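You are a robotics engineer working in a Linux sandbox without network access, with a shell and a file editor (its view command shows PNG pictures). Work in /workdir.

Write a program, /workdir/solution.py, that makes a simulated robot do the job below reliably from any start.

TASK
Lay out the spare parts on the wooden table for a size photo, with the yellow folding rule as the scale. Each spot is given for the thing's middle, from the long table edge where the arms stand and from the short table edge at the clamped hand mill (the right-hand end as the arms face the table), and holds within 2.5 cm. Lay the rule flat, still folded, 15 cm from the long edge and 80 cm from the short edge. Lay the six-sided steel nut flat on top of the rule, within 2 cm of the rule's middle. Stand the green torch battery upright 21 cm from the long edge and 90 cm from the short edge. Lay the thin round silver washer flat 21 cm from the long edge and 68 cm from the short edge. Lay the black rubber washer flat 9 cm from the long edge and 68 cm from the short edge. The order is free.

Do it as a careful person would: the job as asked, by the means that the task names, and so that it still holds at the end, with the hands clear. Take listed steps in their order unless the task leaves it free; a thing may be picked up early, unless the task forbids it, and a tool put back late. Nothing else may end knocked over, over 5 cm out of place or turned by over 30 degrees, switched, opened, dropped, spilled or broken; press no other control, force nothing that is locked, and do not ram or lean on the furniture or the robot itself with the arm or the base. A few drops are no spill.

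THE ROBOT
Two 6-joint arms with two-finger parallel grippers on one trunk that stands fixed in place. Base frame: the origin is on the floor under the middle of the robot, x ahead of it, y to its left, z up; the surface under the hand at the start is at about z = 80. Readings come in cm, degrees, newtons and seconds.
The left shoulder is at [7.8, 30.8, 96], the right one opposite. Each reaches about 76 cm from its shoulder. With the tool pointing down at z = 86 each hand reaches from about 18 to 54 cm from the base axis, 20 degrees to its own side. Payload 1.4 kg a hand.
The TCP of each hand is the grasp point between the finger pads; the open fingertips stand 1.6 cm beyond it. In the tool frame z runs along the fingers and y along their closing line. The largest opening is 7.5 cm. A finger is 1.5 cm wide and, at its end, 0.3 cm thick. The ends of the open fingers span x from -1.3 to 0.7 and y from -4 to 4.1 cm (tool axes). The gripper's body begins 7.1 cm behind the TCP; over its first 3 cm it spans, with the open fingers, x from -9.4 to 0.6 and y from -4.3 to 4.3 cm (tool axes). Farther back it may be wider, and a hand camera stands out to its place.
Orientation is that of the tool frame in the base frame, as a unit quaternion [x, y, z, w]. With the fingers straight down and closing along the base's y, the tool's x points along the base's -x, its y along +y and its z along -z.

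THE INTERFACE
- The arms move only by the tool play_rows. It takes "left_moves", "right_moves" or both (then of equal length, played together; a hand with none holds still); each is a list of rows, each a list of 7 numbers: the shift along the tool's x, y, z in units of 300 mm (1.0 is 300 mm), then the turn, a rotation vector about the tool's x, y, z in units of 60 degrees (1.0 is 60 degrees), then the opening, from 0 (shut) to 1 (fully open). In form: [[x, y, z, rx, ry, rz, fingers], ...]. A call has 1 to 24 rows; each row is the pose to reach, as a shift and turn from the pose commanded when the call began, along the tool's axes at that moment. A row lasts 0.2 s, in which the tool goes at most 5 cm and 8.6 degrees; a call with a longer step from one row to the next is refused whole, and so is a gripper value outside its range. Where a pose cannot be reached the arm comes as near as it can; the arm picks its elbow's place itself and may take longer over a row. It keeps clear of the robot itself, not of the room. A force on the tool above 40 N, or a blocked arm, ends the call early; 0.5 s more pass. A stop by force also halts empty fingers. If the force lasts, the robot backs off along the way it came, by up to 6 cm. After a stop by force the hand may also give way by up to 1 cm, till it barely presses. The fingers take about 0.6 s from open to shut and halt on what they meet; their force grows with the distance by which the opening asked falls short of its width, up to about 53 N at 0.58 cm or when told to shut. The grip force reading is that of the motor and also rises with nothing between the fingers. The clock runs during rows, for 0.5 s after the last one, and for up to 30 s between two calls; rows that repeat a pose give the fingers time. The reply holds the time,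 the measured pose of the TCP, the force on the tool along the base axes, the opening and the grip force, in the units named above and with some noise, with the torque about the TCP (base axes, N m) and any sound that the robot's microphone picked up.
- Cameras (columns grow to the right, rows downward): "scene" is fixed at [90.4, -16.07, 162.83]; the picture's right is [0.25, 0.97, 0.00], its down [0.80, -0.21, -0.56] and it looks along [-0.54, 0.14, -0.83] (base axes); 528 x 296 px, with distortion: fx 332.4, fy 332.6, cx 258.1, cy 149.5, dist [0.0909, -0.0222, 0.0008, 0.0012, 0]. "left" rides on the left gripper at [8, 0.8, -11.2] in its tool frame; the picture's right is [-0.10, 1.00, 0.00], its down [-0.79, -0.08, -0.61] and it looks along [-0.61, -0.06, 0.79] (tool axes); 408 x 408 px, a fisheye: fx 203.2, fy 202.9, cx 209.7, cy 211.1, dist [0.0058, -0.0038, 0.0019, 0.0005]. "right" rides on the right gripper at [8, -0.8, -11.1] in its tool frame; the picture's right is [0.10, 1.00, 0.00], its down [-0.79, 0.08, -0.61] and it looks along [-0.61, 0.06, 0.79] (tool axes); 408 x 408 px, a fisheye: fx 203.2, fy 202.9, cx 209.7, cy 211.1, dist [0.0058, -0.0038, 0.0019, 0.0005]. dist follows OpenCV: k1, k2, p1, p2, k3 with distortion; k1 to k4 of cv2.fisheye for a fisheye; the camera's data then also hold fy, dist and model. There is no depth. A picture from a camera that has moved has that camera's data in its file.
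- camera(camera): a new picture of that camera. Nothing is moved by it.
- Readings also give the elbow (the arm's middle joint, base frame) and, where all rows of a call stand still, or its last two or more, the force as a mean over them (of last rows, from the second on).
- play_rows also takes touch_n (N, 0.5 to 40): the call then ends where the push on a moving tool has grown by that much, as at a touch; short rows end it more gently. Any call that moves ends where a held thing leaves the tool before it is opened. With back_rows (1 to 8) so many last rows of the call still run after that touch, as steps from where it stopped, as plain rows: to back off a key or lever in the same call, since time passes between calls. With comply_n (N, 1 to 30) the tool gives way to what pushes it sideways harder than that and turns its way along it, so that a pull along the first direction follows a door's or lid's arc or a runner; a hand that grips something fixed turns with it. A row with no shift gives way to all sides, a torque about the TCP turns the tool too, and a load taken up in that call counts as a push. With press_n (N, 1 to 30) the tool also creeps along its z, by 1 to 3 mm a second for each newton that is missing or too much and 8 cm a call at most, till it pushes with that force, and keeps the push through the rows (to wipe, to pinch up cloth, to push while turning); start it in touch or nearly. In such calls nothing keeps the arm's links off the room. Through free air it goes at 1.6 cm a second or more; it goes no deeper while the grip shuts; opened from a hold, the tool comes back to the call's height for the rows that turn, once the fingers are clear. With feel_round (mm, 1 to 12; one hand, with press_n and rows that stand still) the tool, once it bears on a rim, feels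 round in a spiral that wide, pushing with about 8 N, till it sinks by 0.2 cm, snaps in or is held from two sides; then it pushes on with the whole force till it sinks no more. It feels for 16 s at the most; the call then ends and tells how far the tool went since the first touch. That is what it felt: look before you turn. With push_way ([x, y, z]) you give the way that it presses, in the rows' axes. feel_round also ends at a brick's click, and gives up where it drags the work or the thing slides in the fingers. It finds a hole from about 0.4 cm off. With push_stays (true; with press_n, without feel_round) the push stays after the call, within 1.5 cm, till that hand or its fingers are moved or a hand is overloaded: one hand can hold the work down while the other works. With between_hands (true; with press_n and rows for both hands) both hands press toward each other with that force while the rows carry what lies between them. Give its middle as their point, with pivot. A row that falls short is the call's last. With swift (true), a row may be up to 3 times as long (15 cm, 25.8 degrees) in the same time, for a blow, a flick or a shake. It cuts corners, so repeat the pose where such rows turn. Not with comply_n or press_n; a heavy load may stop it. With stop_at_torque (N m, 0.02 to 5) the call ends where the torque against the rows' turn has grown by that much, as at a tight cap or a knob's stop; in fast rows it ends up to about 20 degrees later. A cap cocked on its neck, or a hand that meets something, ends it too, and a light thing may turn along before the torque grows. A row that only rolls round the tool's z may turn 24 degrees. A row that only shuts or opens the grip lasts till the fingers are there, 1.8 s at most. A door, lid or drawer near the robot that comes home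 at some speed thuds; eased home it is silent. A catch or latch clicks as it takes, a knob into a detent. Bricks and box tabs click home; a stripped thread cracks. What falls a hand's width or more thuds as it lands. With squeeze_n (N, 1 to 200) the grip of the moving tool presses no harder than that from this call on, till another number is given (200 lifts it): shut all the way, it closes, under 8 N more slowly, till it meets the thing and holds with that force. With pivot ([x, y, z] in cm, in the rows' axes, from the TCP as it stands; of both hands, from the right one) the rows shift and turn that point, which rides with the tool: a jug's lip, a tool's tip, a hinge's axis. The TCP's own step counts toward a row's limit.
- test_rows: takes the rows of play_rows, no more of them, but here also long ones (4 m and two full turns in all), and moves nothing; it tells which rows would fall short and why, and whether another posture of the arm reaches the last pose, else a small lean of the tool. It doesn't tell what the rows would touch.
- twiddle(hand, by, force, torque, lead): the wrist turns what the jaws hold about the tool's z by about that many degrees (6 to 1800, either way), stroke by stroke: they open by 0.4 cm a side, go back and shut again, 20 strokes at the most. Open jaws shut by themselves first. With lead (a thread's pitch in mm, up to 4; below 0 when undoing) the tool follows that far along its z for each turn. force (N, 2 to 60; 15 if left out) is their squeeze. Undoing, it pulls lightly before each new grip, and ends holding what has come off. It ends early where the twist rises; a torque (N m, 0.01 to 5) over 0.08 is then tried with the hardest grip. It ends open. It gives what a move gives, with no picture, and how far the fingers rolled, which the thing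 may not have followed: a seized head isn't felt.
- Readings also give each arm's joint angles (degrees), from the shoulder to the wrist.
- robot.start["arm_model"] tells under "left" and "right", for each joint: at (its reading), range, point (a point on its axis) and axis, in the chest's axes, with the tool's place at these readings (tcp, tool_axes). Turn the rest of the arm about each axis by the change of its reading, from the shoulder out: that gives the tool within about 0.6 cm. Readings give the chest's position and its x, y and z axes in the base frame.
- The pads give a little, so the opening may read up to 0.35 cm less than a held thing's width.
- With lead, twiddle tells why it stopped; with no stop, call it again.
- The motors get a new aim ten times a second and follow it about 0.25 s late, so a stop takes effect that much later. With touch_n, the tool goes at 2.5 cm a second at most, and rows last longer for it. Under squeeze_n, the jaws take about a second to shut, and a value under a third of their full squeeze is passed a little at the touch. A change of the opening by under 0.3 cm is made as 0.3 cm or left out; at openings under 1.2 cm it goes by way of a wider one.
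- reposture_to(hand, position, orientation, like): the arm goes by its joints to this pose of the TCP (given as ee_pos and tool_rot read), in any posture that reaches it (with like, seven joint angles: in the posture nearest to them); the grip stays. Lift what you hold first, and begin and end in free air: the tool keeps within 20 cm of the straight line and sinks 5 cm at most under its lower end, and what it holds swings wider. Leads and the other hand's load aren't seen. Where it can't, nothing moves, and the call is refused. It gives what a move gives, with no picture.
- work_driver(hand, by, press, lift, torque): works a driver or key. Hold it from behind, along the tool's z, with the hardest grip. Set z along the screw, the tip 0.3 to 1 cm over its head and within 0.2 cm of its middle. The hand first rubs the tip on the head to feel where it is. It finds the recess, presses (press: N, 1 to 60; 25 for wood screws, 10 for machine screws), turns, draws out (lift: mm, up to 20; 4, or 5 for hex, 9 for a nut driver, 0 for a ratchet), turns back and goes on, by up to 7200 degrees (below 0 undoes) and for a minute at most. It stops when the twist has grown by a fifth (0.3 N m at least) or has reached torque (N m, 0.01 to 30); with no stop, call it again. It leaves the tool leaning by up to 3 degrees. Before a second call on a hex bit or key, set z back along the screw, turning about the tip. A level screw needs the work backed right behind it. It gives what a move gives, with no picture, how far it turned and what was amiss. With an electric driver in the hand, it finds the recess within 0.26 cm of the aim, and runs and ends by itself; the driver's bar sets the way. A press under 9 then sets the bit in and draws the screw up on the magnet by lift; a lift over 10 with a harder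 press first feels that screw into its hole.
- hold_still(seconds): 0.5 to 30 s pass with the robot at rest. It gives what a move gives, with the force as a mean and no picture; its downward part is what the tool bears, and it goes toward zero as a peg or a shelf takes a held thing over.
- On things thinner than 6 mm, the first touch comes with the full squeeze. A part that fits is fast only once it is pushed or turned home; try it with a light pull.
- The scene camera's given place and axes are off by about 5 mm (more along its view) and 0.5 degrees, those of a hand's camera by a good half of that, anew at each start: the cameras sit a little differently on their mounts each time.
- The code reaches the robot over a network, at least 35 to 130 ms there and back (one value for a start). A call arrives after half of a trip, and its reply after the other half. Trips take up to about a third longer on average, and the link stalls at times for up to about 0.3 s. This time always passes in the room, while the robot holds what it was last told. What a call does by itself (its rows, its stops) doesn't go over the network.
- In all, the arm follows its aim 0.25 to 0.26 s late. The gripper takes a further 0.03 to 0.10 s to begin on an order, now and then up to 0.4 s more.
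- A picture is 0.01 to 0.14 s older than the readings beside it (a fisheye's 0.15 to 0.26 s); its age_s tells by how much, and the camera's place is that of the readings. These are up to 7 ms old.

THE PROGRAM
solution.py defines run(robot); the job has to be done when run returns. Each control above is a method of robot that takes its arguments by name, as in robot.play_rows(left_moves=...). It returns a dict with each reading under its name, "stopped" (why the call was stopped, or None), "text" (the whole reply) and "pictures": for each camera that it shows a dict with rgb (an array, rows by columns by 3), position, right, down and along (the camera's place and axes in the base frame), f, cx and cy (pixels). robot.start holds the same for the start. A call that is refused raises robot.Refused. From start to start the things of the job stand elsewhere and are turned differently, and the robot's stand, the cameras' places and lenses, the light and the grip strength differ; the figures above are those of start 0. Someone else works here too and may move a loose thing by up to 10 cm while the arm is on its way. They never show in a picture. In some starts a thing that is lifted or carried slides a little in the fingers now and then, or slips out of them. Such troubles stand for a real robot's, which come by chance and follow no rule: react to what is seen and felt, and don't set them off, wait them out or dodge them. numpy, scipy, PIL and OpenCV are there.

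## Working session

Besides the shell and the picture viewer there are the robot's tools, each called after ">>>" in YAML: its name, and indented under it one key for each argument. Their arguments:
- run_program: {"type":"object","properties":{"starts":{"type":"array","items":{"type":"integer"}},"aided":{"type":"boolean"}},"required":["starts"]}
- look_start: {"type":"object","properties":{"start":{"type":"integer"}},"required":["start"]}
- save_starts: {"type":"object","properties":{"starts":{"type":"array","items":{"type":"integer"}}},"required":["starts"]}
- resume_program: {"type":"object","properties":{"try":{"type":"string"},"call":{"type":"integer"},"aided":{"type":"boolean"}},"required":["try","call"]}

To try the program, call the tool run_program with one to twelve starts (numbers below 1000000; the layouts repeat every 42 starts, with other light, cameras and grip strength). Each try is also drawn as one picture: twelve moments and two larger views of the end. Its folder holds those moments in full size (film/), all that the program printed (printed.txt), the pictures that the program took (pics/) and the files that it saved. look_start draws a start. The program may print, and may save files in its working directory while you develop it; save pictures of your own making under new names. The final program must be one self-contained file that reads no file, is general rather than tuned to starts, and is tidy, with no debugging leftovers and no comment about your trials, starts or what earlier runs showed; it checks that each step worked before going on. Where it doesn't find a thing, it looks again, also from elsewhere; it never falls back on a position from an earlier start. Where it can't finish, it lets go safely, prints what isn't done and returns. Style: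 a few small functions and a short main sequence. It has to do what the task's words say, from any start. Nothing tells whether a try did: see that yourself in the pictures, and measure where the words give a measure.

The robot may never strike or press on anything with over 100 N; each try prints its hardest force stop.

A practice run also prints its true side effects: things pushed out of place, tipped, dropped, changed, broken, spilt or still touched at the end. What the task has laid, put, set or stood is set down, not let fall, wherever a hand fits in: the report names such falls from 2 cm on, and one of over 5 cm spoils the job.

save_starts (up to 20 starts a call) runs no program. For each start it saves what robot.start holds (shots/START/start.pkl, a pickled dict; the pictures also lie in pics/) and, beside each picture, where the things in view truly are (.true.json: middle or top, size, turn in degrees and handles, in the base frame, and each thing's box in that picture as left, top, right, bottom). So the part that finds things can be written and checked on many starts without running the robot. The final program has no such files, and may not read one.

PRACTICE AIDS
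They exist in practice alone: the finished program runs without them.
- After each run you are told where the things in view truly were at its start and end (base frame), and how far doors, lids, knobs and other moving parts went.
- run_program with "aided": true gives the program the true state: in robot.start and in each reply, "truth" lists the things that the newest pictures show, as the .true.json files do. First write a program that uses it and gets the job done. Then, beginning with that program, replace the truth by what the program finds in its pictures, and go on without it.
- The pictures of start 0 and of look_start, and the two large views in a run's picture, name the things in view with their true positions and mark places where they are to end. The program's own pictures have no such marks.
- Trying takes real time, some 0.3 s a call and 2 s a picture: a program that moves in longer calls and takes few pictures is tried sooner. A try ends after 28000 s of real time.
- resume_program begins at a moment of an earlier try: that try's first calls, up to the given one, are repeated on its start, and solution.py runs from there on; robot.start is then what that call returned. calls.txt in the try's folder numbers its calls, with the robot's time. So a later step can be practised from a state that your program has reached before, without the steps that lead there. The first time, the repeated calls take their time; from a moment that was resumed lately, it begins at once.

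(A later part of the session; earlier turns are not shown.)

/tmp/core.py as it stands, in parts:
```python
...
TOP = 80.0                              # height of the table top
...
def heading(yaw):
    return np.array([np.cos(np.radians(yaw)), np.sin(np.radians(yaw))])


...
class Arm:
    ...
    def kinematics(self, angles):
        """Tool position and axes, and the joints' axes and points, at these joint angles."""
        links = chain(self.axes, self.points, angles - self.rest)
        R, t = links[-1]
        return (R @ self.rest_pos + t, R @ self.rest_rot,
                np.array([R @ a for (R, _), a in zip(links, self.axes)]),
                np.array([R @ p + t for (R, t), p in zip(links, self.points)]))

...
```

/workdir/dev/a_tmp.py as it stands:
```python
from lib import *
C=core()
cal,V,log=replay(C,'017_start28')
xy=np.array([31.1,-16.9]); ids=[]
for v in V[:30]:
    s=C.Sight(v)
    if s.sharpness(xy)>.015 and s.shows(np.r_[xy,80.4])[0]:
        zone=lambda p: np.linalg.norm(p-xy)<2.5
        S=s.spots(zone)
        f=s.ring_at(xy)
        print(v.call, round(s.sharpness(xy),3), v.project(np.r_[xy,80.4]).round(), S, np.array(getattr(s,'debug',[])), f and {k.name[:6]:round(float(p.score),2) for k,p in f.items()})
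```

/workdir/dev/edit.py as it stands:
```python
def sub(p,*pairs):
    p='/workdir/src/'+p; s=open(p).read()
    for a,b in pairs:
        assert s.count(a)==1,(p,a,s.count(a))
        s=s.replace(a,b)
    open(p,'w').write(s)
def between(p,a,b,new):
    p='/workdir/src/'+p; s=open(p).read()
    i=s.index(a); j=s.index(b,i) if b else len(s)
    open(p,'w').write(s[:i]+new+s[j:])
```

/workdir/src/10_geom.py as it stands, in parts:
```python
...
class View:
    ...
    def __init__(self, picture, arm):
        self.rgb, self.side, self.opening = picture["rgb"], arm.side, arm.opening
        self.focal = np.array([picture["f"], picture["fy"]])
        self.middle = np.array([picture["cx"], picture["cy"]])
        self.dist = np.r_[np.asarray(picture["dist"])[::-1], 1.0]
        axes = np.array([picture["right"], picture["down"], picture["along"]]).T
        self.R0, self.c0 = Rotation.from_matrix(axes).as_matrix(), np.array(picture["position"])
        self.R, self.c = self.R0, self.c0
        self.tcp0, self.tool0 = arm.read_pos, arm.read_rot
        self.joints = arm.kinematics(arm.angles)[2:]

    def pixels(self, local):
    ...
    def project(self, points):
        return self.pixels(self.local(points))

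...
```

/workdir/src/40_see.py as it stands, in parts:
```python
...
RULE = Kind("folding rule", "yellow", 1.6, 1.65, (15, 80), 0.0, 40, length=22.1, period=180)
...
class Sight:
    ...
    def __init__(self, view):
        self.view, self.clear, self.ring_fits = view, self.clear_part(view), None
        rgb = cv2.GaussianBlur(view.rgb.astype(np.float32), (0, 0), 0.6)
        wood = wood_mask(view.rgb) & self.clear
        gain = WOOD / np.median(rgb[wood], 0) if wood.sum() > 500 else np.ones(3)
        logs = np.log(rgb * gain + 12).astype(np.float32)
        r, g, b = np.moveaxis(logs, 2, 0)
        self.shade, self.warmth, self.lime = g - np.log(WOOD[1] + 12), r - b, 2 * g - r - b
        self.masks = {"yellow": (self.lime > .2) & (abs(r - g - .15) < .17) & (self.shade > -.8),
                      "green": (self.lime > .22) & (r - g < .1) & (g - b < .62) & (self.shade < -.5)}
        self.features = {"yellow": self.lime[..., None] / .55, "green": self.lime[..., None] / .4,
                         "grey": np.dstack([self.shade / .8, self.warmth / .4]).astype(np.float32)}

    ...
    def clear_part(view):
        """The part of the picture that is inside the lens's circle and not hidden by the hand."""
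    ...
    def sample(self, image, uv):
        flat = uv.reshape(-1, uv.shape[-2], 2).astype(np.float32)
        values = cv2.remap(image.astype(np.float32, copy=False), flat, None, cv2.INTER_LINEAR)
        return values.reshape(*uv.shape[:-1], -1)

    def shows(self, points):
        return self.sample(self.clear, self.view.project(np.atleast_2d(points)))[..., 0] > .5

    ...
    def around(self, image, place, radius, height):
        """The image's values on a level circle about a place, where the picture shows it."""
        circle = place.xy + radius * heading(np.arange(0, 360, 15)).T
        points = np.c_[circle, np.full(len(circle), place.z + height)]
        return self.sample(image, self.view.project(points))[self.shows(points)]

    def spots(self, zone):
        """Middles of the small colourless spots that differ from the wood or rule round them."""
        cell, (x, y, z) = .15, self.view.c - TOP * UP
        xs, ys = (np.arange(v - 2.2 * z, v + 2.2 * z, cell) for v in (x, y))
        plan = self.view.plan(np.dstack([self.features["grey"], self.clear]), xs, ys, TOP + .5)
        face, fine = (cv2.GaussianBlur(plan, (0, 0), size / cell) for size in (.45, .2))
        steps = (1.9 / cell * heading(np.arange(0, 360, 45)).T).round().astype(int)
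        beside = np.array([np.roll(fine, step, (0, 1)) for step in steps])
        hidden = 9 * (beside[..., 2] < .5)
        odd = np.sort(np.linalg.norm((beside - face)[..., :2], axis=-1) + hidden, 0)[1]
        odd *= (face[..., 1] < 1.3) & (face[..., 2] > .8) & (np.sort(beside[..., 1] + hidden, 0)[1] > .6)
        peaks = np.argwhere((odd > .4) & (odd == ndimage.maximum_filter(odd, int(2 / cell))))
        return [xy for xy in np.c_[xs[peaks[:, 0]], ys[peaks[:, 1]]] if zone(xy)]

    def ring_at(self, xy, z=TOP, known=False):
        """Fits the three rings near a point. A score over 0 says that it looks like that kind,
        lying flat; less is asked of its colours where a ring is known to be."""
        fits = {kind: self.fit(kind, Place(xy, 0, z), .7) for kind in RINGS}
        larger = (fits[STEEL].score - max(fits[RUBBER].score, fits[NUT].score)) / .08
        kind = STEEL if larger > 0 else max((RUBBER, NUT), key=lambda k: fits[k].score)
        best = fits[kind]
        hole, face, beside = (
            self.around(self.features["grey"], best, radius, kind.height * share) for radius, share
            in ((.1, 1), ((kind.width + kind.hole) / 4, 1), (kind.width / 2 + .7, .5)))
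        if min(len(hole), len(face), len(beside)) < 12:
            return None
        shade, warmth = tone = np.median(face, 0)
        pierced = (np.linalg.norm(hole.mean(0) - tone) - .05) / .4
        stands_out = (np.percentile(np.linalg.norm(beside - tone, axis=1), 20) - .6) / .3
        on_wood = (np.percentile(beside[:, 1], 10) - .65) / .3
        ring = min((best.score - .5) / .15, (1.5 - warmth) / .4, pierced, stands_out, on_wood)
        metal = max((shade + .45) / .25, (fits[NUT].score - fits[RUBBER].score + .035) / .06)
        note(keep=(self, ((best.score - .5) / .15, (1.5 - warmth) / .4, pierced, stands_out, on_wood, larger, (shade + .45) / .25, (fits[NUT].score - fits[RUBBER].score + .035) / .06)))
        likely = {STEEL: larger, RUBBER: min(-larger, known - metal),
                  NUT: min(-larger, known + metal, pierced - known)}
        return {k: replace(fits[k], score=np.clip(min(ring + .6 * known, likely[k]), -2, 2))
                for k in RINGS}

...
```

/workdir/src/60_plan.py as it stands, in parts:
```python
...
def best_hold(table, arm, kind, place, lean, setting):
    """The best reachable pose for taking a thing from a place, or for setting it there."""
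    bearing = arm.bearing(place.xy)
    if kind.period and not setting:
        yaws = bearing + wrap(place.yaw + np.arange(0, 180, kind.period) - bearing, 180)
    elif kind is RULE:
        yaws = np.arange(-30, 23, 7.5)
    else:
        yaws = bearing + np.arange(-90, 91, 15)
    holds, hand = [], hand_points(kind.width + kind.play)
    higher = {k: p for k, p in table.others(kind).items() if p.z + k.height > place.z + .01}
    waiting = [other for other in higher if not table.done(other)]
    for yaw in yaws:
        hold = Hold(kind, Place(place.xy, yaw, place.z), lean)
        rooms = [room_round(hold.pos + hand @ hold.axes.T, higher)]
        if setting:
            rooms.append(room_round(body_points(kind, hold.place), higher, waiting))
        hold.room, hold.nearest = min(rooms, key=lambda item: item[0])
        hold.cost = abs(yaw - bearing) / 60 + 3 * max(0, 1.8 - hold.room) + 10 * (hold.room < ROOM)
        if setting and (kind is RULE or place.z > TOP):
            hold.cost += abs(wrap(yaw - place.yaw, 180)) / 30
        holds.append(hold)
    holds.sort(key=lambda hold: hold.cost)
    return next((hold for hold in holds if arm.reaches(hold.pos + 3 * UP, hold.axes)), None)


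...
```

```bash
cd /workdir/dev; cp -r ../src /tmp/src_before_edge; python t_rings.py 017 016 > /tmp/before.txt 2>&1; python - <<'E'
from edit import *
sub('10_geom.py',("        self.joints = arm.kinematics(arm.angles)[2:]\n","        self.joints, self.calibration = arm.kinematics(arm.angles)[2:], arm.calibration\n"))
sub('40_see.py',
("        self.view, self.clear, self.ring_fits = view, self.clear_part(view), None\n",
 "        self.view, self.clear, self.ring_fits = view, self.clear_part(view), None\n        self.brink = view.calibration.edge_x + .5       # from here on there surely is table\n"),
('''        """The image's values on a level circle about a place, where the picture shows it."""''',
 '''        """The image's values on a level circle about a place, where it is seen over the table."""'''),
("        return self.sample(image, self.view.project(points))[self.shows(points)]\n",
 "        counts = self.shows(points) & ((circle[:, 0] > self.brink) | (radius < 1))\n        return self.sample(image, self.view.project(points))[counts]\n"),
("        steps = (1.9 / cell", "        fine[xs < self.brink] = 0\n        steps = (1.9 / cell"),
("        if min(len(hole), len(face), len(beside)) < 12:", "        if min(len(hole), len(face)) < 12 or len(beside) < 10:"),
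)
E
python a_tmp.py; python t_rings.py 017 016 > /tmp/after.txt 2>&1; cat /tmp/before.txt /tmp/after.txt
```

```text
Still running in the background as job /tmp/bash_jobs.1000/3e068f26a13b (pid 5617).
```

```bash
cat /tmp/bash_jobs.1000/3e068f26a13b/stdout | cut -c1-400; cat /tmp/bash_jobs.1000/3e068f26a13b/stderr; nproc
```

```text
0 0.027 [262. 138.] [array([ 29.11, -17.38]), array([ 30.46, -16.93])] [ 1.2   2.09  0.98  1.58  1.75 -1.84 -1.33 -0.02] {'rubber': 0.02, 'silver': -1.84, 'steel ': -0.02}
4 0.017 [386. 111.] [array([ 28.79, -16.26]), array([ 30.59, -17.31])] [ 1.3   1.39  1.19  1.83  2.76 -1.14 -2.19 -0.51] {'rubber': 0.51, 'silver': -1.14, 'steel ': -0.51}
10 0.025 [373. 107.] [array([ 30.77, -16.89])] [ 1.78  2.5   1.78  2.65  3.29 -2.14 -1.82 -0.64] {'rubber': 0.64, 'silver': -2.0, 'steel ': -0.64}
16 0.035 [272. 169.] [array([ 30.33, -17.02])] [ 1.19  2.83  0.88  2.08  1.68 -1.79 -1.23 -0.37] {'rubber': 0.37, 'silver': -1.79, 'steel ': -0.37}
22 0.03 [137. 107.] [array([ 30.43, -16.6 ])] [ 1.6   2.52  1.38  2.85  3.41 -1.92 -2.45 -0.4 ] {'rubber': 0.4, 'silver': -1.92, 'steel ': -0.4}
35 0.015 [ 48. 177.] [array([ 29.07, -15.7 ]), array([ 30.42, -16.9 ])] [ 0.96  1.67  0.86  1.86  2.28 -0.92 -2.45 -0.14] {'rubber': 0.14, 'silver': -0.92, 'steel ': -0.14}
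38 0.019 [132. 192.] [array([ 30.44, -16.86])] [ 0.73  0.7   1.18  1.35  3.46 -0.83 -2.59 -0.23] {'rubber': 0.23, 'silver': -0.83, 'steel ': -0.23}
45 0.043 [272.  79.] [array([ 30.64, -16.88])] [ 1.48  3.17  1.92  2.88  2.53 -2.84 -1.48 -0.43] {'rubber': 0.43, 'silver': -2.0, 'steel ': -0.43}
48 0.042 [283.  65.] [] [ 1.65  3.2   2.22  3.17  2.84 -2.65 -1.54 -0.3 ] {'rubber': 0.3, 'silver': -2.0, 'steel ': -0.3}
51 0.045 [197.  13.] [array([ 30.85, -16.7 ])] [ 2.13  3.25  3.47  3.47  3.32 -3.65 -4.36 -0.25] {'rubber': 0.25, 'silver': -2.0, 'steel ': -0.25}
57 0.03 [363.  70.] [array([ 30.82, -17.02])] [ 1.9   2.94  1.84  3.15  3.25 -2.68 -1.92 -0.73] {'rubber': 0.73, 'silver': -2.0, 'steel ': -0.73}
67 0.023 [100. 152.] [array([ 30.41, -17.09])] [ 1.3   2.47  1.41  2.16  2.82 -1.76 -3.07 -0.48] {'rubber': 0.48, 'silver': -1.76, 'steel ': -0.48}
81 0.015 [ 61. 189.] [array([ 30.4 , -16.68])] [ 0.84  1.4   0.82  1.6   2.36 -0.82 -2.48 -0.04] {'rubber': 0.04, 'silver': -0.82, 'steel ': -0.04}
762 views 0.8461762929525901 s each; missed [('016_start14', 0, 'RUBBER', np.float64(0.013)), ('016_start14', 95, 'NUT', np.float64(0.013)), ('016_start14', 113, 'STEEL', np.float64(0.017)), ('016_start14', 113, 'NUT', np.float64(0.044)), ('016_start14', 137, 'STEEL', np.float64(0.013)), ('016_start19', 127, 'NUT', np.float64(0.013)), ('016_start19', 152, 'NUT', np.float64(0.012)), ('016_start21',
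sharp RING fit warm hole apart cold larger bright hexa dx dy
0 0.012 145
[[ 0.01 -0.57  0.36  0.06  0.65  0.17 -0.57 -2.86 -3.78 -1.48 -0.8  -2.03]
 [ 0.01 -0.04  0.67  0.72  0.75  0.71 -0.04 -2.68 -2.77 -1.26 -0.56 -1.01]
 [ 0.02  1.16  1.38  1.65  1.4   1.45  2.26 -1.64 -1.6  -0.29 -0.15 -0.22]
 [ 0.02  1.89  2.3   2.53  2.51  2.19  2.91 -0.92 -0.69 -0.09  0.47  0.26]
 [ 0.02  2.34  2.58  2.92  2.95  2.89  3.26 -0.76 -0.36 -0.04  0.76  0.49]]
0 0.025 255
[[ 0.03 -1.08  0.66  2.05  0.36 -0.15 -1.08 -5.07 -8.16 -1.99 -0.68 -1.93]
 [ 0.03  0.41  0.8   2.32  0.8   1.43  0.85 -4.5  -6.3  -1.56 -0.43 -0.48]
 [ 0.04  1.64  1.82  3.21  2.26  2.71  2.26 -3.43 -1.56 -0.81 -0.02 -0.03]
 [ 0.06  2.46  2.61  3.62  3.98  4.42  3.65 -2.   -0.97 -0.23  0.44  0.38]
 [ 0.07  2.99  3.22  3.8   4.91  5.3   4.19 -1.65 -0.64  0.01  0.68  0.65]]
1 0.012 188
[[ 0.01  0.05  0.08  1.43  0.05  0.71  1.11  0.1   0.32 -0.51 -0.68 -1.87]
 [ 0.01  0.63  0.63  2.14  0.74  1.17  1.51  1.09  0.9  -0.06 -0.42 -0.95]
 [ 0.02  1.39  1.4   2.92  1.72  1.87  2.47  2.07  2.97  0.42  0.02 -0.22]
 [ 0.02  2.    2.12  3.65  2.59  2.44  3.23  2.71  4.85  0.79  0.61  0.22]
 [ 0.02  2.63  2.63  3.95  3.34  3.24  4.19  3.02  5.56  1.29  1.48  0.45]]
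1 0.025 239
[[ 0.03 -0.97  0.22  1.88  1.2   0.85 -0.97 -1.89 -5.58 -0.56 -0.57 -0.75]
 [ 0.03  0.69  1.01  2.64  2.2   1.54  0.83  2.   -2.11 -0.17 -0.48 -0.43]
 [ 0.04  1.68  1.79  3.44  3.07  2.37  2.26  3.13  3.81  0.36 -0.01 -0.04]
 [ 0.05  2.14  2.26  3.97  3.85  2.95  3.28  4.17  5.09  0.74  0.45  0.3 ]
 [ 0.07  2.33  2.61  4.15  4.54  3.48  3.82  5.06  5.53  1.11  0.65  0.52]]
2 0.012 142
[[ 0.01 -0.79  0.73 -0.79  0.56 -0.25 -0.72 -3.52 -1.51 -0.44 -0.87 -1.69]
 [ 0.01  0.52  0.98  2.18  0.91  0.71  0.78 -2.75  0.38 -0.14 -0.51 -0.97]
 [ 0.02  1.49  1.97  3.08  2.5   1.67  1.98 -1.24  3.35  0.22 -0.06 -0.18]
 [ 0.02  2.19  3.56  3.65  5.32  2.75  2.88 -0.19  4.64  0.76  0.39  0.26]
 [ 0.02  2.52  3.87  4.05  7.03  2.92  4.1   0.58  4.87  1.23  1.01  0.4 ]]
2 0.025 131
[[ 0.03  0.28  1.07  1.82  2.24  1.11  0.28 -6.42 -5.75 -0.27 -0.5  -1.04]
 [ 0.03  0.64  1.48  2.51  3.06  1.53  0.64 -4.97 -3.29 -0.14 -0.44 -0.41]
 [ 0.04  1.8   2.58  3.47  5.25  2.29  1.92 -3.43  3.69  0.45  0.01 -0.07]
 [ 0.05  2.55  3.56  3.98  7.57  3.08  3.04 -2.08  5.21  1.44  0.38  0.3 ]
 [ 0.07  2.66  3.77  4.18  8.04  3.41  3.8  -0.71  5.42  2.87  0.65  0.38]]
3 0.012 3
[[ 0.02  1.7   2.17  3.38  3.19  2.43  1.7  -1.42  3.71 -0.33  0.02 -0.49]
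 [ 0.02  1.71  2.19  3.39  3.2   2.43  1.71 -1.39  3.72 -0.32  0.06 -0.41]
 [ 0.02  1.84  2.39  3.47  3.31  2.52  1.84 -1.13  3.86 -0.25  0.46  0.29]
 [ 0.02  1.92  2.52  3.47  3.85  2.55  1.92 -1.    4.15 -0.12  0.56  0.45]
 [ 0.02  1.93  2.53  3.47  3.91  2.55  1.93 -0.99  4.18 -0.11  0.57  0.46]]
3 0.025 96
[[ 0.03 -0.28  0.67  2.1   2.1   0.67 -0.28 -4.59 -3.75 -0.57 -0.36 -1.35]
 [ 0.03  0.2   1.    2.82  2.45  1.16  0.2  -4.11 -0.61 -0.23 -0.23 -0.56]
 [ 0.03  1.98  2.85  3.37  5.48  2.54  2.   -2.82  2.2   0.43  0.18 -0.01]
 [ 0.05  2.82  3.57  4.01  6.96  3.03  3.23 -1.28  4.92  1.06  0.59  0.37]
 [ 0.05  2.9   3.73  4.21  7.41  3.6   3.28 -0.85  5.25  1.28  0.74  0.66]]
-1 0.012 3672
[[ 0.02 -1.1   0.24  1.38  0.47 -0.64 -0.3  -0.59 -1.04  0.84  0.    0.  ]
 [ 0.02 -0.34  1.44  3.02  1.25  0.72  1.41  0.11  3.15  2.35  0.    0.  ]
 [ 0.02  0.51  2.38  3.76  2.64  1.79  2.76  0.7   4.47  3.75  0.    0.  ]
 [ 0.02  1.63  3.3   4.71  5.4   3.81  3.67  2.11  5.09  4.9   0.    0.  ]]
-1 0.025 1249
[[ 0.03 -1.3  -0.66  0.82  0.53 -0.51 -0.23 -0.41 -1.62  0.76  0.    0.  ]
 [ 0.05 -0.46  0.37  3.09  1.97  0.83  1.43  0.16  1.31  1.68  0.    0.  ]
 [ 0.06  0.02  1.24  3.93  3.73  1.99  2.01  0.71  4.39  2.54  0.    0.  ]
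 [ 0.09  0.29  3.01  5.    6.06  2.76  3.51  1.49  5.15  3.72  0.    0.  ]]
762 views 0.8448909636870456 s each; missed [('016_start14', 0, 'RUBBER', np.float64(0.013)), ('016_start14', 95, 'NUT', np.float64(0.013)), ('016_start14', 113, 'STEEL', np.float64(0.017)), ('016_start14', 113, 'NUT', np.float64(0.044)), ('016_start14', 137, 'STEEL', np.float64(0.013)), ('016_start19', 127, 'NUT', np.float64(0.013)), ('016_start19', 152, 'NUT', np.float64(0.012)), ('016_start21',
sharp RING fit warm hole apart cold larger bright hexa dx dy
0 0.012 146
[[ 0.01 -0.07  0.36  0.06  0.65  0.17 -0.07 -2.86 -3.78 -1.48 -0.8  -2.03]
 [ 0.01  0.56  0.67  0.68  0.76  0.71  1.44 -2.68 -2.77 -1.25 -0.56 -1.01]
 [ 0.02  1.17  1.36  1.65  1.4   1.49  2.32 -1.64 -1.6  -0.29 -0.15 -0.22]
 [ 0.02  1.89  2.3   2.53  2.5   2.19  2.93 -0.9  -0.7  -0.09  0.47  0.26]
 [ 0.02  2.34  2.58  2.92  2.95  2.89  3.47 -0.74 -0.36 -0.04  0.76  0.49]]
0 0.025 252
[[ 0.03  0.36  0.66  2.07  0.36  1.08  0.78 -5.07 -8.16 -1.99 -0.68 -1.93]
 [ 0.03  0.71  0.79  2.32  0.8   1.69  1.2  -4.5  -6.33 -1.56 -0.44 -0.48]
 [ 0.04  1.69  1.84  3.22  2.28  2.75  2.39 -3.44 -1.56 -0.84 -0.02 -0.04]
 [ 0.06  2.46  2.62  3.63  3.98  4.42  3.65 -1.99 -0.97 -0.22  0.44  0.38]
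 [ 0.07  2.99  3.22  3.8   4.91  5.3   4.19 -1.65 -0.64  0.01  0.68  0.65]]
1 0.012 188
[[ 0.01  0.05  0.08  1.43  0.05  0.71  1.11  0.1   0.32 -0.51 -0.68 -1.87]
 [ 0.01  0.63  0.63  2.14  0.74  1.17  1.51  1.09  0.9  -0.06 -0.42 -0.95]
 [ 0.02  1.39  1.4   2.92  1.72  1.87  2.47  2.07  2.97  0.42  0.02 -0.22]
 [ 0.02  2.    2.12  3.65  2.59  2.44  3.23  2.71  4.85  0.79  0.61  0.22]
 [ 0.02  2.63  2.63  3.95  3.34  3.24  4.19  3.02  5.56  1.29  1.48  0.45]]
1 0.025 239
[[ 0.03 -0.97  0.22  1.88  1.2   0.85 -0.97 -1.89 -5.58 -0.56 -0.57 -0.75]
 [ 0.03  0.69  1.01  2.64  2.2   1.54  0.83  2.   -2.11 -0.17 -0.48 -0.43]
 [ 0.04  1.68  1.79  3.44  3.07  2.37  2.26  3.13  3.81  0.36 -0.01 -0.04]
 [ 0.05  2.14  2.26  3.97  3.85  2.95  3.28  4.17  5.09  0.74  0.45  0.3 ]
 [ 0.07  2.33  2.61  4.15  4.54  3.48  3.82  5.06  5.53  1.11  0.65  0.52]]
2 0.012 142
[[ 0.01 -0.79  0.73 -0.79  0.56 -0.25 -0.72 -3.52 -1.51 -0.44 -0.87 -1.69]
 [ 0.01  0.52  0.98  2.18  0.91  0.71  0.78 -2.75  0.38 -0.14 -0.51 -0.97]
 [ 0.02  1.49  1.97  3.08  2.5   1.67  1.98 -1.24  3.35  0.22 -0.06 -0.18]
 [ 0.02  2.19  3.56  3.65  5.32  2.75  2.88 -0.19  4.64  0.76  0.39  0.26]
 [ 0.02  2.52  3.87  4.05  7.03  2.92  4.1   0.58  4.87  1.23  1.01  0.4 ]]
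2 0.025 131
[[ 0.03  0.28  1.07  1.82  2.24  1.11  0.28 -6.42 -5.75 -0.27 -0.5  -1.04]
 [ 0.03  0.64  1.48  2.51  3.06  1.53  0.64 -4.97 -3.29 -0.14 -0.44 -0.41]
 [ 0.04  1.8   2.58  3.47  5.25  2.29  1.92 -3.43  3.69  0.45  0.01 -0.07]
 [ 0.05  2.55  3.56  3.98  7.57  3.08  3.04 -2.08  5.21  1.44  0.38  0.3 ]
 [ 0.07  2.66  3.77  4.18  8.04  3.41  3.8  -0.71  5.42  2.87  0.65  0.38]]
3 0.012 3
[[ 0.02  1.7   2.17  3.38  3.19  2.43  1.7  -1.42  3.71 -0.33  0.02 -0.49]
 [ 0.02  1.71  2.19  3.39  3.2   2.43  1.71 -1.39  3.72 -0.32  0.06 -0.41]
 [ 0.02  1.84  2.39  3.47  3.31  2.52  1.84 -1.13  3.86 -0.25  0.46  0.29]
 [ 0.02  1.92  2.52  3.47  3.85  2.55  1.92 -1.    4.15 -0.12  0.56  0.45]
 [ 0.02  1.93  2.53  3.47  3.91  2.55  1.93 -0.99  4.18 -0.11  0.57  0.46]]
3 0.025 96
[[ 0.03 -0.28  0.67  2.1   2.1   0.67 -0.28 -4.59 -3.75 -0.57 -0.36 -1.35]
 [ 0.03  0.2   1.    2.82  2.45  1.16  0.2  -4.11 -0.61 -0.23 -0.23 -0.56]
 [ 0.03  1.98  2.85  3.37  5.48  2.54  2.   -2.82  2.2   0.43  0.18 -0.01]
 [ 0.05  2.82  3.57  4.01  6.96  3.03  3.23 -1.28  4.92  1.06  0.59  0.37]
 [ 0.05  2.9   3.73  4.21  7.41  3.6   3.28 -0.85  5.25  1.28  0.74  0.66]]
-1 0.012 3677
[[ 0.02 -1.1   0.24  1.37  0.47 -0.64 -0.3  -0.59 -1.05  0.84  0.    0.  ]
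 [ 0.02 -0.34  1.45  3.02  1.25  0.72  1.42  0.11  3.16  2.35  0.    0.  ]
 [ 0.02  0.51  2.38  3.76  2.66  1.79  2.76  0.7   4.47  3.75  0.    0.  ]
 [ 0.02  1.63  3.3   4.71  5.4   3.81  3.67  2.11  5.09  4.9   0.    0.  ]]
-1 0.025 1240
[[ 0.03 -1.31 -0.65  0.8   0.53 -0.51 -0.17 -0.4  -1.58  0.75  0.    0.  ]
 [ 0.05 -0.46  0.37  3.03  1.91  0.81  1.45  0.17  1.5   1.68  0.    0.  ]
 [ 0.06  0.02  1.24  3.83  3.61  1.99  2.01  0.73  4.39  2.54  0.    0.  ]
 [ 0.08  0.29  3.01  5.    6.06  2.76  3.57  1.49  5.15  3.72  0.    0.  ]]
2
```

```bash
cd /workdir/dev; python - <<'E'
from edit import *
sub('40_see.py',
("        peaks = np.argwhere((odd > .4)", "        odd[xs < self.brink + .2] = 0\n        peaks = np.argwhere((odd > .4)"),
)
sub('60_plan.py',
("        if setting and (kind is RULE or place.z > TOP):\n",
 "        inner_finger = place.xy[0] - (kind.width + kind.play + 1) / 2 * abs(heading(yaw)[1])\n"
 "        hold.cost += 2 * max(0, table.corner[0] + .7 - inner_finger)     # it may catch on the edge\n"
 "        if setting and (kind is RULE or place.z > TOP):\n"))
E
python a_tmp.py; grep -n "SEARCH" -B6 -A8 ../runs/017_start54/notes.txt | cut -c1-200; grep -v "lower\|carried" ../runs/017_start68/notes.txt | cut -c1-200
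```

```text
0 0.027 [262. 138.] [array([ 30.76, -16.93])] [ 1.2   2.09  0.98  1.58  1.75 -1.84 -1.33 -0.02] {'rubber': 0.02, 'silver': -1.84, 'steel ': -0.02}
4 0.017 [386. 111.] [array([ 30.74, -17.31])] [ 1.3   1.39  1.19  1.83  2.76 -1.14 -2.19 -0.51] {'rubber': 0.51, 'silver': -1.14, 'steel ': -0.51}
10 0.025 [373. 107.] [array([ 30.77, -16.89])] [ 1.78  2.5   1.78  2.65  3.29 -2.14 -1.82 -0.64] {'rubber': 0.64, 'silver': -2.0, 'steel ': -0.64}
16 0.035 [272. 169.] [array([ 30.78, -16.87])] [ 1.19  2.83  0.88  2.08  1.68 -1.79 -1.23 -0.37] {'rubber': 0.37, 'silver': -1.79, 'steel ': -0.37}
22 0.03 [137. 107.] [array([ 30.73, -16.6 ])] [ 1.6   2.52  1.38  2.85  3.41 -1.92 -2.45 -0.4 ] {'rubber': 0.4, 'silver': -1.92, 'steel ': -0.4}
35 0.015 [ 48. 177.] [array([ 30.72, -16.9 ])] [ 0.96  1.67  0.86  1.86  2.28 -0.92 -2.45 -0.14] {'rubber': 0.14, 'silver': -0.92, 'steel ': -0.14}
38 0.019 [132. 192.] [array([ 30.74, -16.86])] [ 0.73  0.7   1.18  1.35  3.46 -0.83 -2.59 -0.23] {'rubber': 0.23, 'silver': -0.83, 'steel ': -0.23}
45 0.043 [272.  79.] [array([ 30.79, -16.88])] [ 1.48  3.17  1.92  2.88  2.53 -2.84 -1.48 -0.43] {'rubber': 0.43, 'silver': -2.0, 'steel ': -0.43}
48 0.042 [283.  65.] [array([ 30.68, -16.9 ])] [ 1.65  3.2   2.22  3.17  2.84 -2.65 -1.54 -0.3 ] {'rubber': 0.3, 'silver': -2.0, 'steel ': -0.3}
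51 0.045 [197.  13.] [array([ 30.85, -16.7 ])] [ 2.13  3.25  3.47  3.47  3.32 -3.65 -4.36 -0.25] {'rubber': 0.25, 'silver': -2.0, 'steel ': -0.25}
57 0.03 [363.  70.] [array([ 30.82, -17.02])] [ 1.9   2.94  1.84  3.15  3.25 -2.68 -1.92 -0.73] {'rubber': 0.73, 'silver': -2.0, 'steel ': -0.73}
67 0.023 [100. 152.] [array([ 30.71, -17.09])] [ 1.3   2.47  1.41  2.16  2.82 -1.76 -3.07 -0.48] {'rubber': 0.48, 'silver': -1.76, 'steel ': -0.48}
81 0.015 [ 61. 189.] [array([ 30.7 , -16.68])] [ 0.84  1.4   0.82  1.6   2.36 -0.82 -2.48 -0.04] {'rubber': 0.04, 'silver': -0.82, 'steel ': -0.04}
58-  lower 0 [ 0.37 -0.29  0.2 ] lag [ 0.46 -0.26  0.84] 
59-  lower 0 [ 0.36 -0.28  0.23] lag [ 0.8  -0.54  0.9 ] 
60-confirm 116 folding rule [(array([56.74, -4.25]), 150, 1.72, 0.0)] 
61-TRANSFER 117 folding rule left take [56.74 -4.25] -30 lean 32 7.8 put [55.41 -3.47] 0 6.9
62-confirm 119 folding rule [(array([56.59, -4.23]), 150, 1.61, 0.0)] 
63-confirm 122 folding rule [] 
64:SEARCH folding rule [56.59 -4.23]
65-  pick folding rule [(58.7, 2, 56.0, -4.0)]
66-  found [56.05 -3.63] 80.0 2
67-TRANSFER 131 battery left take [46.23 30.97] 1 lean 34 9.0 put [61.41  6.53] -23 5.5
68-confirm 134 battery [(array([46.76, 30.69]), 0, 1.6, 0.0)] 
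69-confirm 137 battery [(array([46.88, 30.68]), 0, 1.74, 0.0)] 
70-  lower 1.2 [0.07 0.02 0.99] lag [ 0.1  -0.04  0.44] 
71-  lower 0.45 [-0.01  0.    0.43] lag [ 0.09 -0.04  0.42] 
72-  lower 0 [ 0.09 -0.01  0.04] lag [ 0.18 -0.05  0.47] 
  grain 1.6 503 128
  grain 3.2 448 129
  grain 1.6 489 129
  grain 0.8 523 132
  pick folding rule [(90.5, 8, 45.0, 14.0), (0.7, 1, 66.0, 35.0), (0.4, 1, 88.0, -53.0)]
  pick battery [(7.0, 1, 44.0, 30.0)]
  pick silver washer [(76.6, 10, 41.0, -15.0), (0.4, 3, 64.0, 7.0), (-1.3, 1, 67.0, -12.0)]
  pick rubber washer [(11.0, 9, 50.0, -18.0), (-1.8, 1, 64.0, 16.0), (-2.1, 1, 68.0, -12.0)]
  pick steel nut [(12.5, 5, 53.0, -7.0), (2.0, 3, 47.0, 36.0), (1.2, 2, 47.0, 36.0)]
survey [ 30.08 -82.87] ('folding rule', array([44.81, 13.27])) ('battery', array([43.69, 29.94])) ('silver washer', array([ 41.42, -15.28])) ('rubber washer', array([ 50.24, -17.6 ])) ('steel nut', ar
TRANSFER 39 folding rule left take [44.81 13.27] -30 lean 16 9.0 put [45.08 -2.87] 8 1.9
confirm 42 folding rule [(array([44.69, 13.25]), 150, 2.13, 0.0)] 
confirm 45 folding rule [(array([44.74, 13.27]), 150, 2.52, 0.0)] 
  gripped 1.56 [-0.01 -0.21  0.04]
  lifted 2.4 3 1.56 
confirm 57 folding rule [(array([44.75,  9.21]), 161, 1.94, 0.0)] 
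TRANSFER 58 folding rule left take [44.75  9.21] -19 lean 16 9.0 put [45.08 -2.87] 8 1.9
confirm 60 folding rule [(array([44.82,  9.31]), 161, 2.04, 0.0)] 
confirm 63 folding rule [(array([44.79,  9.36]), 161, 2.32, 0.0)] 
  gripped 1.56 [ 0.13 -0.16  0.08]
  lifted 2.4 2 1.56 
confirm 80 folding rule [(array([45.39, -2.93]), -173, 1.96, 0.0)] 
TRANSFER 81 battery left take [43.69 29.94] 0 lean 14 9.0 put [51.08  7.13] -27 4.4
confirm 84 battery [(array([43.6 , 30.18]), 0, 0.62, 0.0)] 
confirm 87 battery [(array([43.59, 30.24]), 0, 1.14, 0.0)] 
  gripped 3.18 [-0.13  0.01 -0.2 ]
  lifted 1.5 4 3.18 
confirm 105 battery [(array([51.07,  7.25]), 0, 1.07, 0.0)] 
TRANSFER 106 steel nut right take [52.87 -6.69] 35 lean 16 1.2 put [45.39 -2.93] 5 4.4
confirm 110 steel nut [(array([52.84, -6.56]), 2, 1.36, 0.0)] [ 1.33  3.66  3.55  1.23  0.76 -2.08  4.72  0.32]
confirm 113 steel nut [(array([52.84, -6.56]), 15, 1.5, 0.0)] [ 1.2   2.38  3.64  1.79  1.23 -2.93 -2.18  0.5 ]
  gripped 1.62 [ 0.21 -0.2  -0.15]
  lifted 3.15 2 1.62 
confirm 123 folding rule [(array([45.34, -2.87]), -173, 2.03, 0.0), (array([45.33, -2.87]), -173, 2.02, 0.0)] 
confirm 129 folding rule [(array([45.39, -3.03]), -173, 1.7, 0.0)] 
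confirm 129 steel nut [(array([45.57, -3.44]), -30, 1.23, 0.0)] [ 1.94  2.15  4.21  1.99  1.18 -3.29 -2.79  0.23]
confirm 133 rubber washer [(array([ 50.41, -17.57]), 0, 1.6, 0.0)] [ 1.21  3.22  1.31  3.02  1.57 -3.2  -2.98 -0.6 ]
confirm 133 silver washer [] [ 1.21  3.22  1.31  3.02  1.57 -3.2  -2.98 -0.6 ]
confirm 136 silver washer [(array([ 41.45, -15.21]), 0, 2.0, 0.0)] [ 1.68  3.06  4.35  2.4   2.48  2.13 -1.8   0.51]
confirm 139 folding rule [(array([45.63, -2.7 ]), -173, 1.06, 0.0), (array([45.61, -2.71]), -173, 1.06, 0.0)] 
confirm 139 steel nut [(array([45.5 , -3.27]), -28, 0.72, 0.0)] [ 0.86  3.99  2.32  1.37  0.12 -2.12  4.61  0.71]
confirm 143 battery [(array([51.01,  7.26]), 0, 0.46, 0.0)] 
TRANSFER 144 rubber washer right take [ 50.41 -17.57] 16 lean 4 5.7 put [ 53.08 -20.87] 11 8.3
confirm 148 rubber washer [(array([ 50.28, -17.6 ]), 0, 1.91, 0.0)] [ 2.22  3.47  3.18  3.71  1.31 -4.11 -4.24 -0.97]
confirm 151 rubber washer [(array([ 50.28, -17.57]), 0, 1.93, 0.0)] [ 1.71  3.41  1.59  4.31  3.18 -2.53 -6.79 -0.93]
  gripped 1.65 [0.05 0.29 0.01]
  lifted 1.5 1 1.65 
confirm 166 rubber washer [(array([ 53.38, -21.07]), 0, 1.83, 0.0)] [ 2.15  3.58  4.07  3.8   1.23 -4.   -3.84 -1.02]
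confirm 170 rubber washer [(array([ 53.58, -21.03]), 0, 1.82, 0.0)] [ 1.63  3.26  1.98  3.2   1.54 -3.68 -3.27 -0.82]
confirm 170 silver washer [] [ 1.63  3.26  1.98  3.2   1.54 -3.68 -3.27 -0.82]
confirm 173 silver washer [(array([ 41.48, -15.28]), 0, 2.0, 0.0)] [ 1.69  2.98  3.81  2.28  2.52  2.15 -1.94  0.4 ]
confirm 176 folding rule [(array([45.65, -2.8 ]), -172, 1.03, 0.0), (array([45.66, -2.81]), -172, 1.03, 0.0)] 
confirm 176 steel nut [(array([45.53, -3.3 ]), -28, 0.78, 0.0)] [ 0.67  3.62  2.17  0.9   0.18 -1.96  4.44  0.85]
confirm 180 battery [(array([50.97,  7.27]), 0, 0.56, 0.0)] 
TRANSFER 181 silver washer right take [ 41.48 -15.28] 23 lean 4 4.9 put [ 51.08 -14.87] 19 2.7
confirm 185 silver washer [(array([ 41.42, -15.31]), 0, 2.0, 0.0)] [ 1.96  3.39  4.03  2.11  1.54  2.43 -0.73 -0.16]
confirm 188 silver washer [(array([ 41.42, -15.34]), 0, 1.63, 0.0)] [ 1.03  2.49  3.09  2.29  3.35  1.99 -4.15  0.52]
  gripped 2.19 [0.1  0.29 0.01]
  lifted 1.5 2 2.19 
confirm 204 silver washer [(array([ 51.58, -14.8 ]), 0, 2.0, 0.0)] [ 1.45  3.11  3.42  2.38  1.88  2.14 -2.12  0.2 ]
confirm 208 rubber washer [(array([ 53.55, -21.03]), 0, 1.63, 0.0)] [ 1.24  3.2   1.03  3.2   1.27 -3.08 -3.15 -0.67]
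confirm 208 silver washer [(array([ 51.72, -14.8 ]), 0, 1.48, 0.0)] [0.93 3.83 2.33 1.62 0.88 2.96 4.64 0.38]
confirm 211 folding rule [(array([45.61, -2.76]), -173, 1.03, 0.0), (array([45.6 , -2.77]), -173, 1.03, 0.0)] 
confirm 211 steel nut [(array([45.56, -3.33]), -30, 0.75, 0.0)] [ 0.99  3.97  2.46  1.43  0.15 -2.45  4.58  0.69]
confirm 215 battery [(array([51.03,  7.3 ]), 0, 0.68, 0.0)] 
TRANSFER 216 rubber washer right take [ 53.55 -21.03] -49 lean 0 4.0 put [ 39.08 -14.87] 25 4.8
confirm 220 rubber washer [(array([ 53.35, -20.73]), 0, 1.76, 0.0)] [ 1.57  3.1   2.45  2.97  2.74 -3.67 -0.99 -0.76]
confirm 223 rubber washer [(array([ 53.42, -20.76]), 0, 1.87, 0.0)] [ 1.54  3.36  2.47  1.97  1.27 -3.66 -2.42 -1.  ]
  gripped 1.65 [-0.28 -0.29 -0.  ]
  lifted 1.5 2 1.62 
confirm 240 rubber washer [(array([ 39.08, -15.27]), 0, 1.91, 0.0)] [ 2.1   3.58  3.63  4.18  3.67 -3.9  -4.64 -0.91]
confirm 244 rubber washer [(array([ 39.11, -15.24]), 0, 1.39, 0.0)] [ 1.9   3.12  3.03  3.41  2.4  -3.59 -4.5  -0.39]
confirm 247 silver washer [(array([ 51.69, -14.77]), 0, 1.33, 0.0)] [1.33 3.86 2.63 1.53 0.73 3.23 4.57 0.07]
confirm 247 folding rule [(array([45.7 , -2.93]), -172, 1.51, 0.0)] 
confirm 247 steel nut [(array([45.59, -3.43]), -25, 2.0, 0.0)] [ 2.77  3.07  5.42  2.67  3.18 -3.19  1.71  0.69]
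confirm 251 battery [(array([50.99,  7.29]), 0, 0.57, 0.0)] 
```

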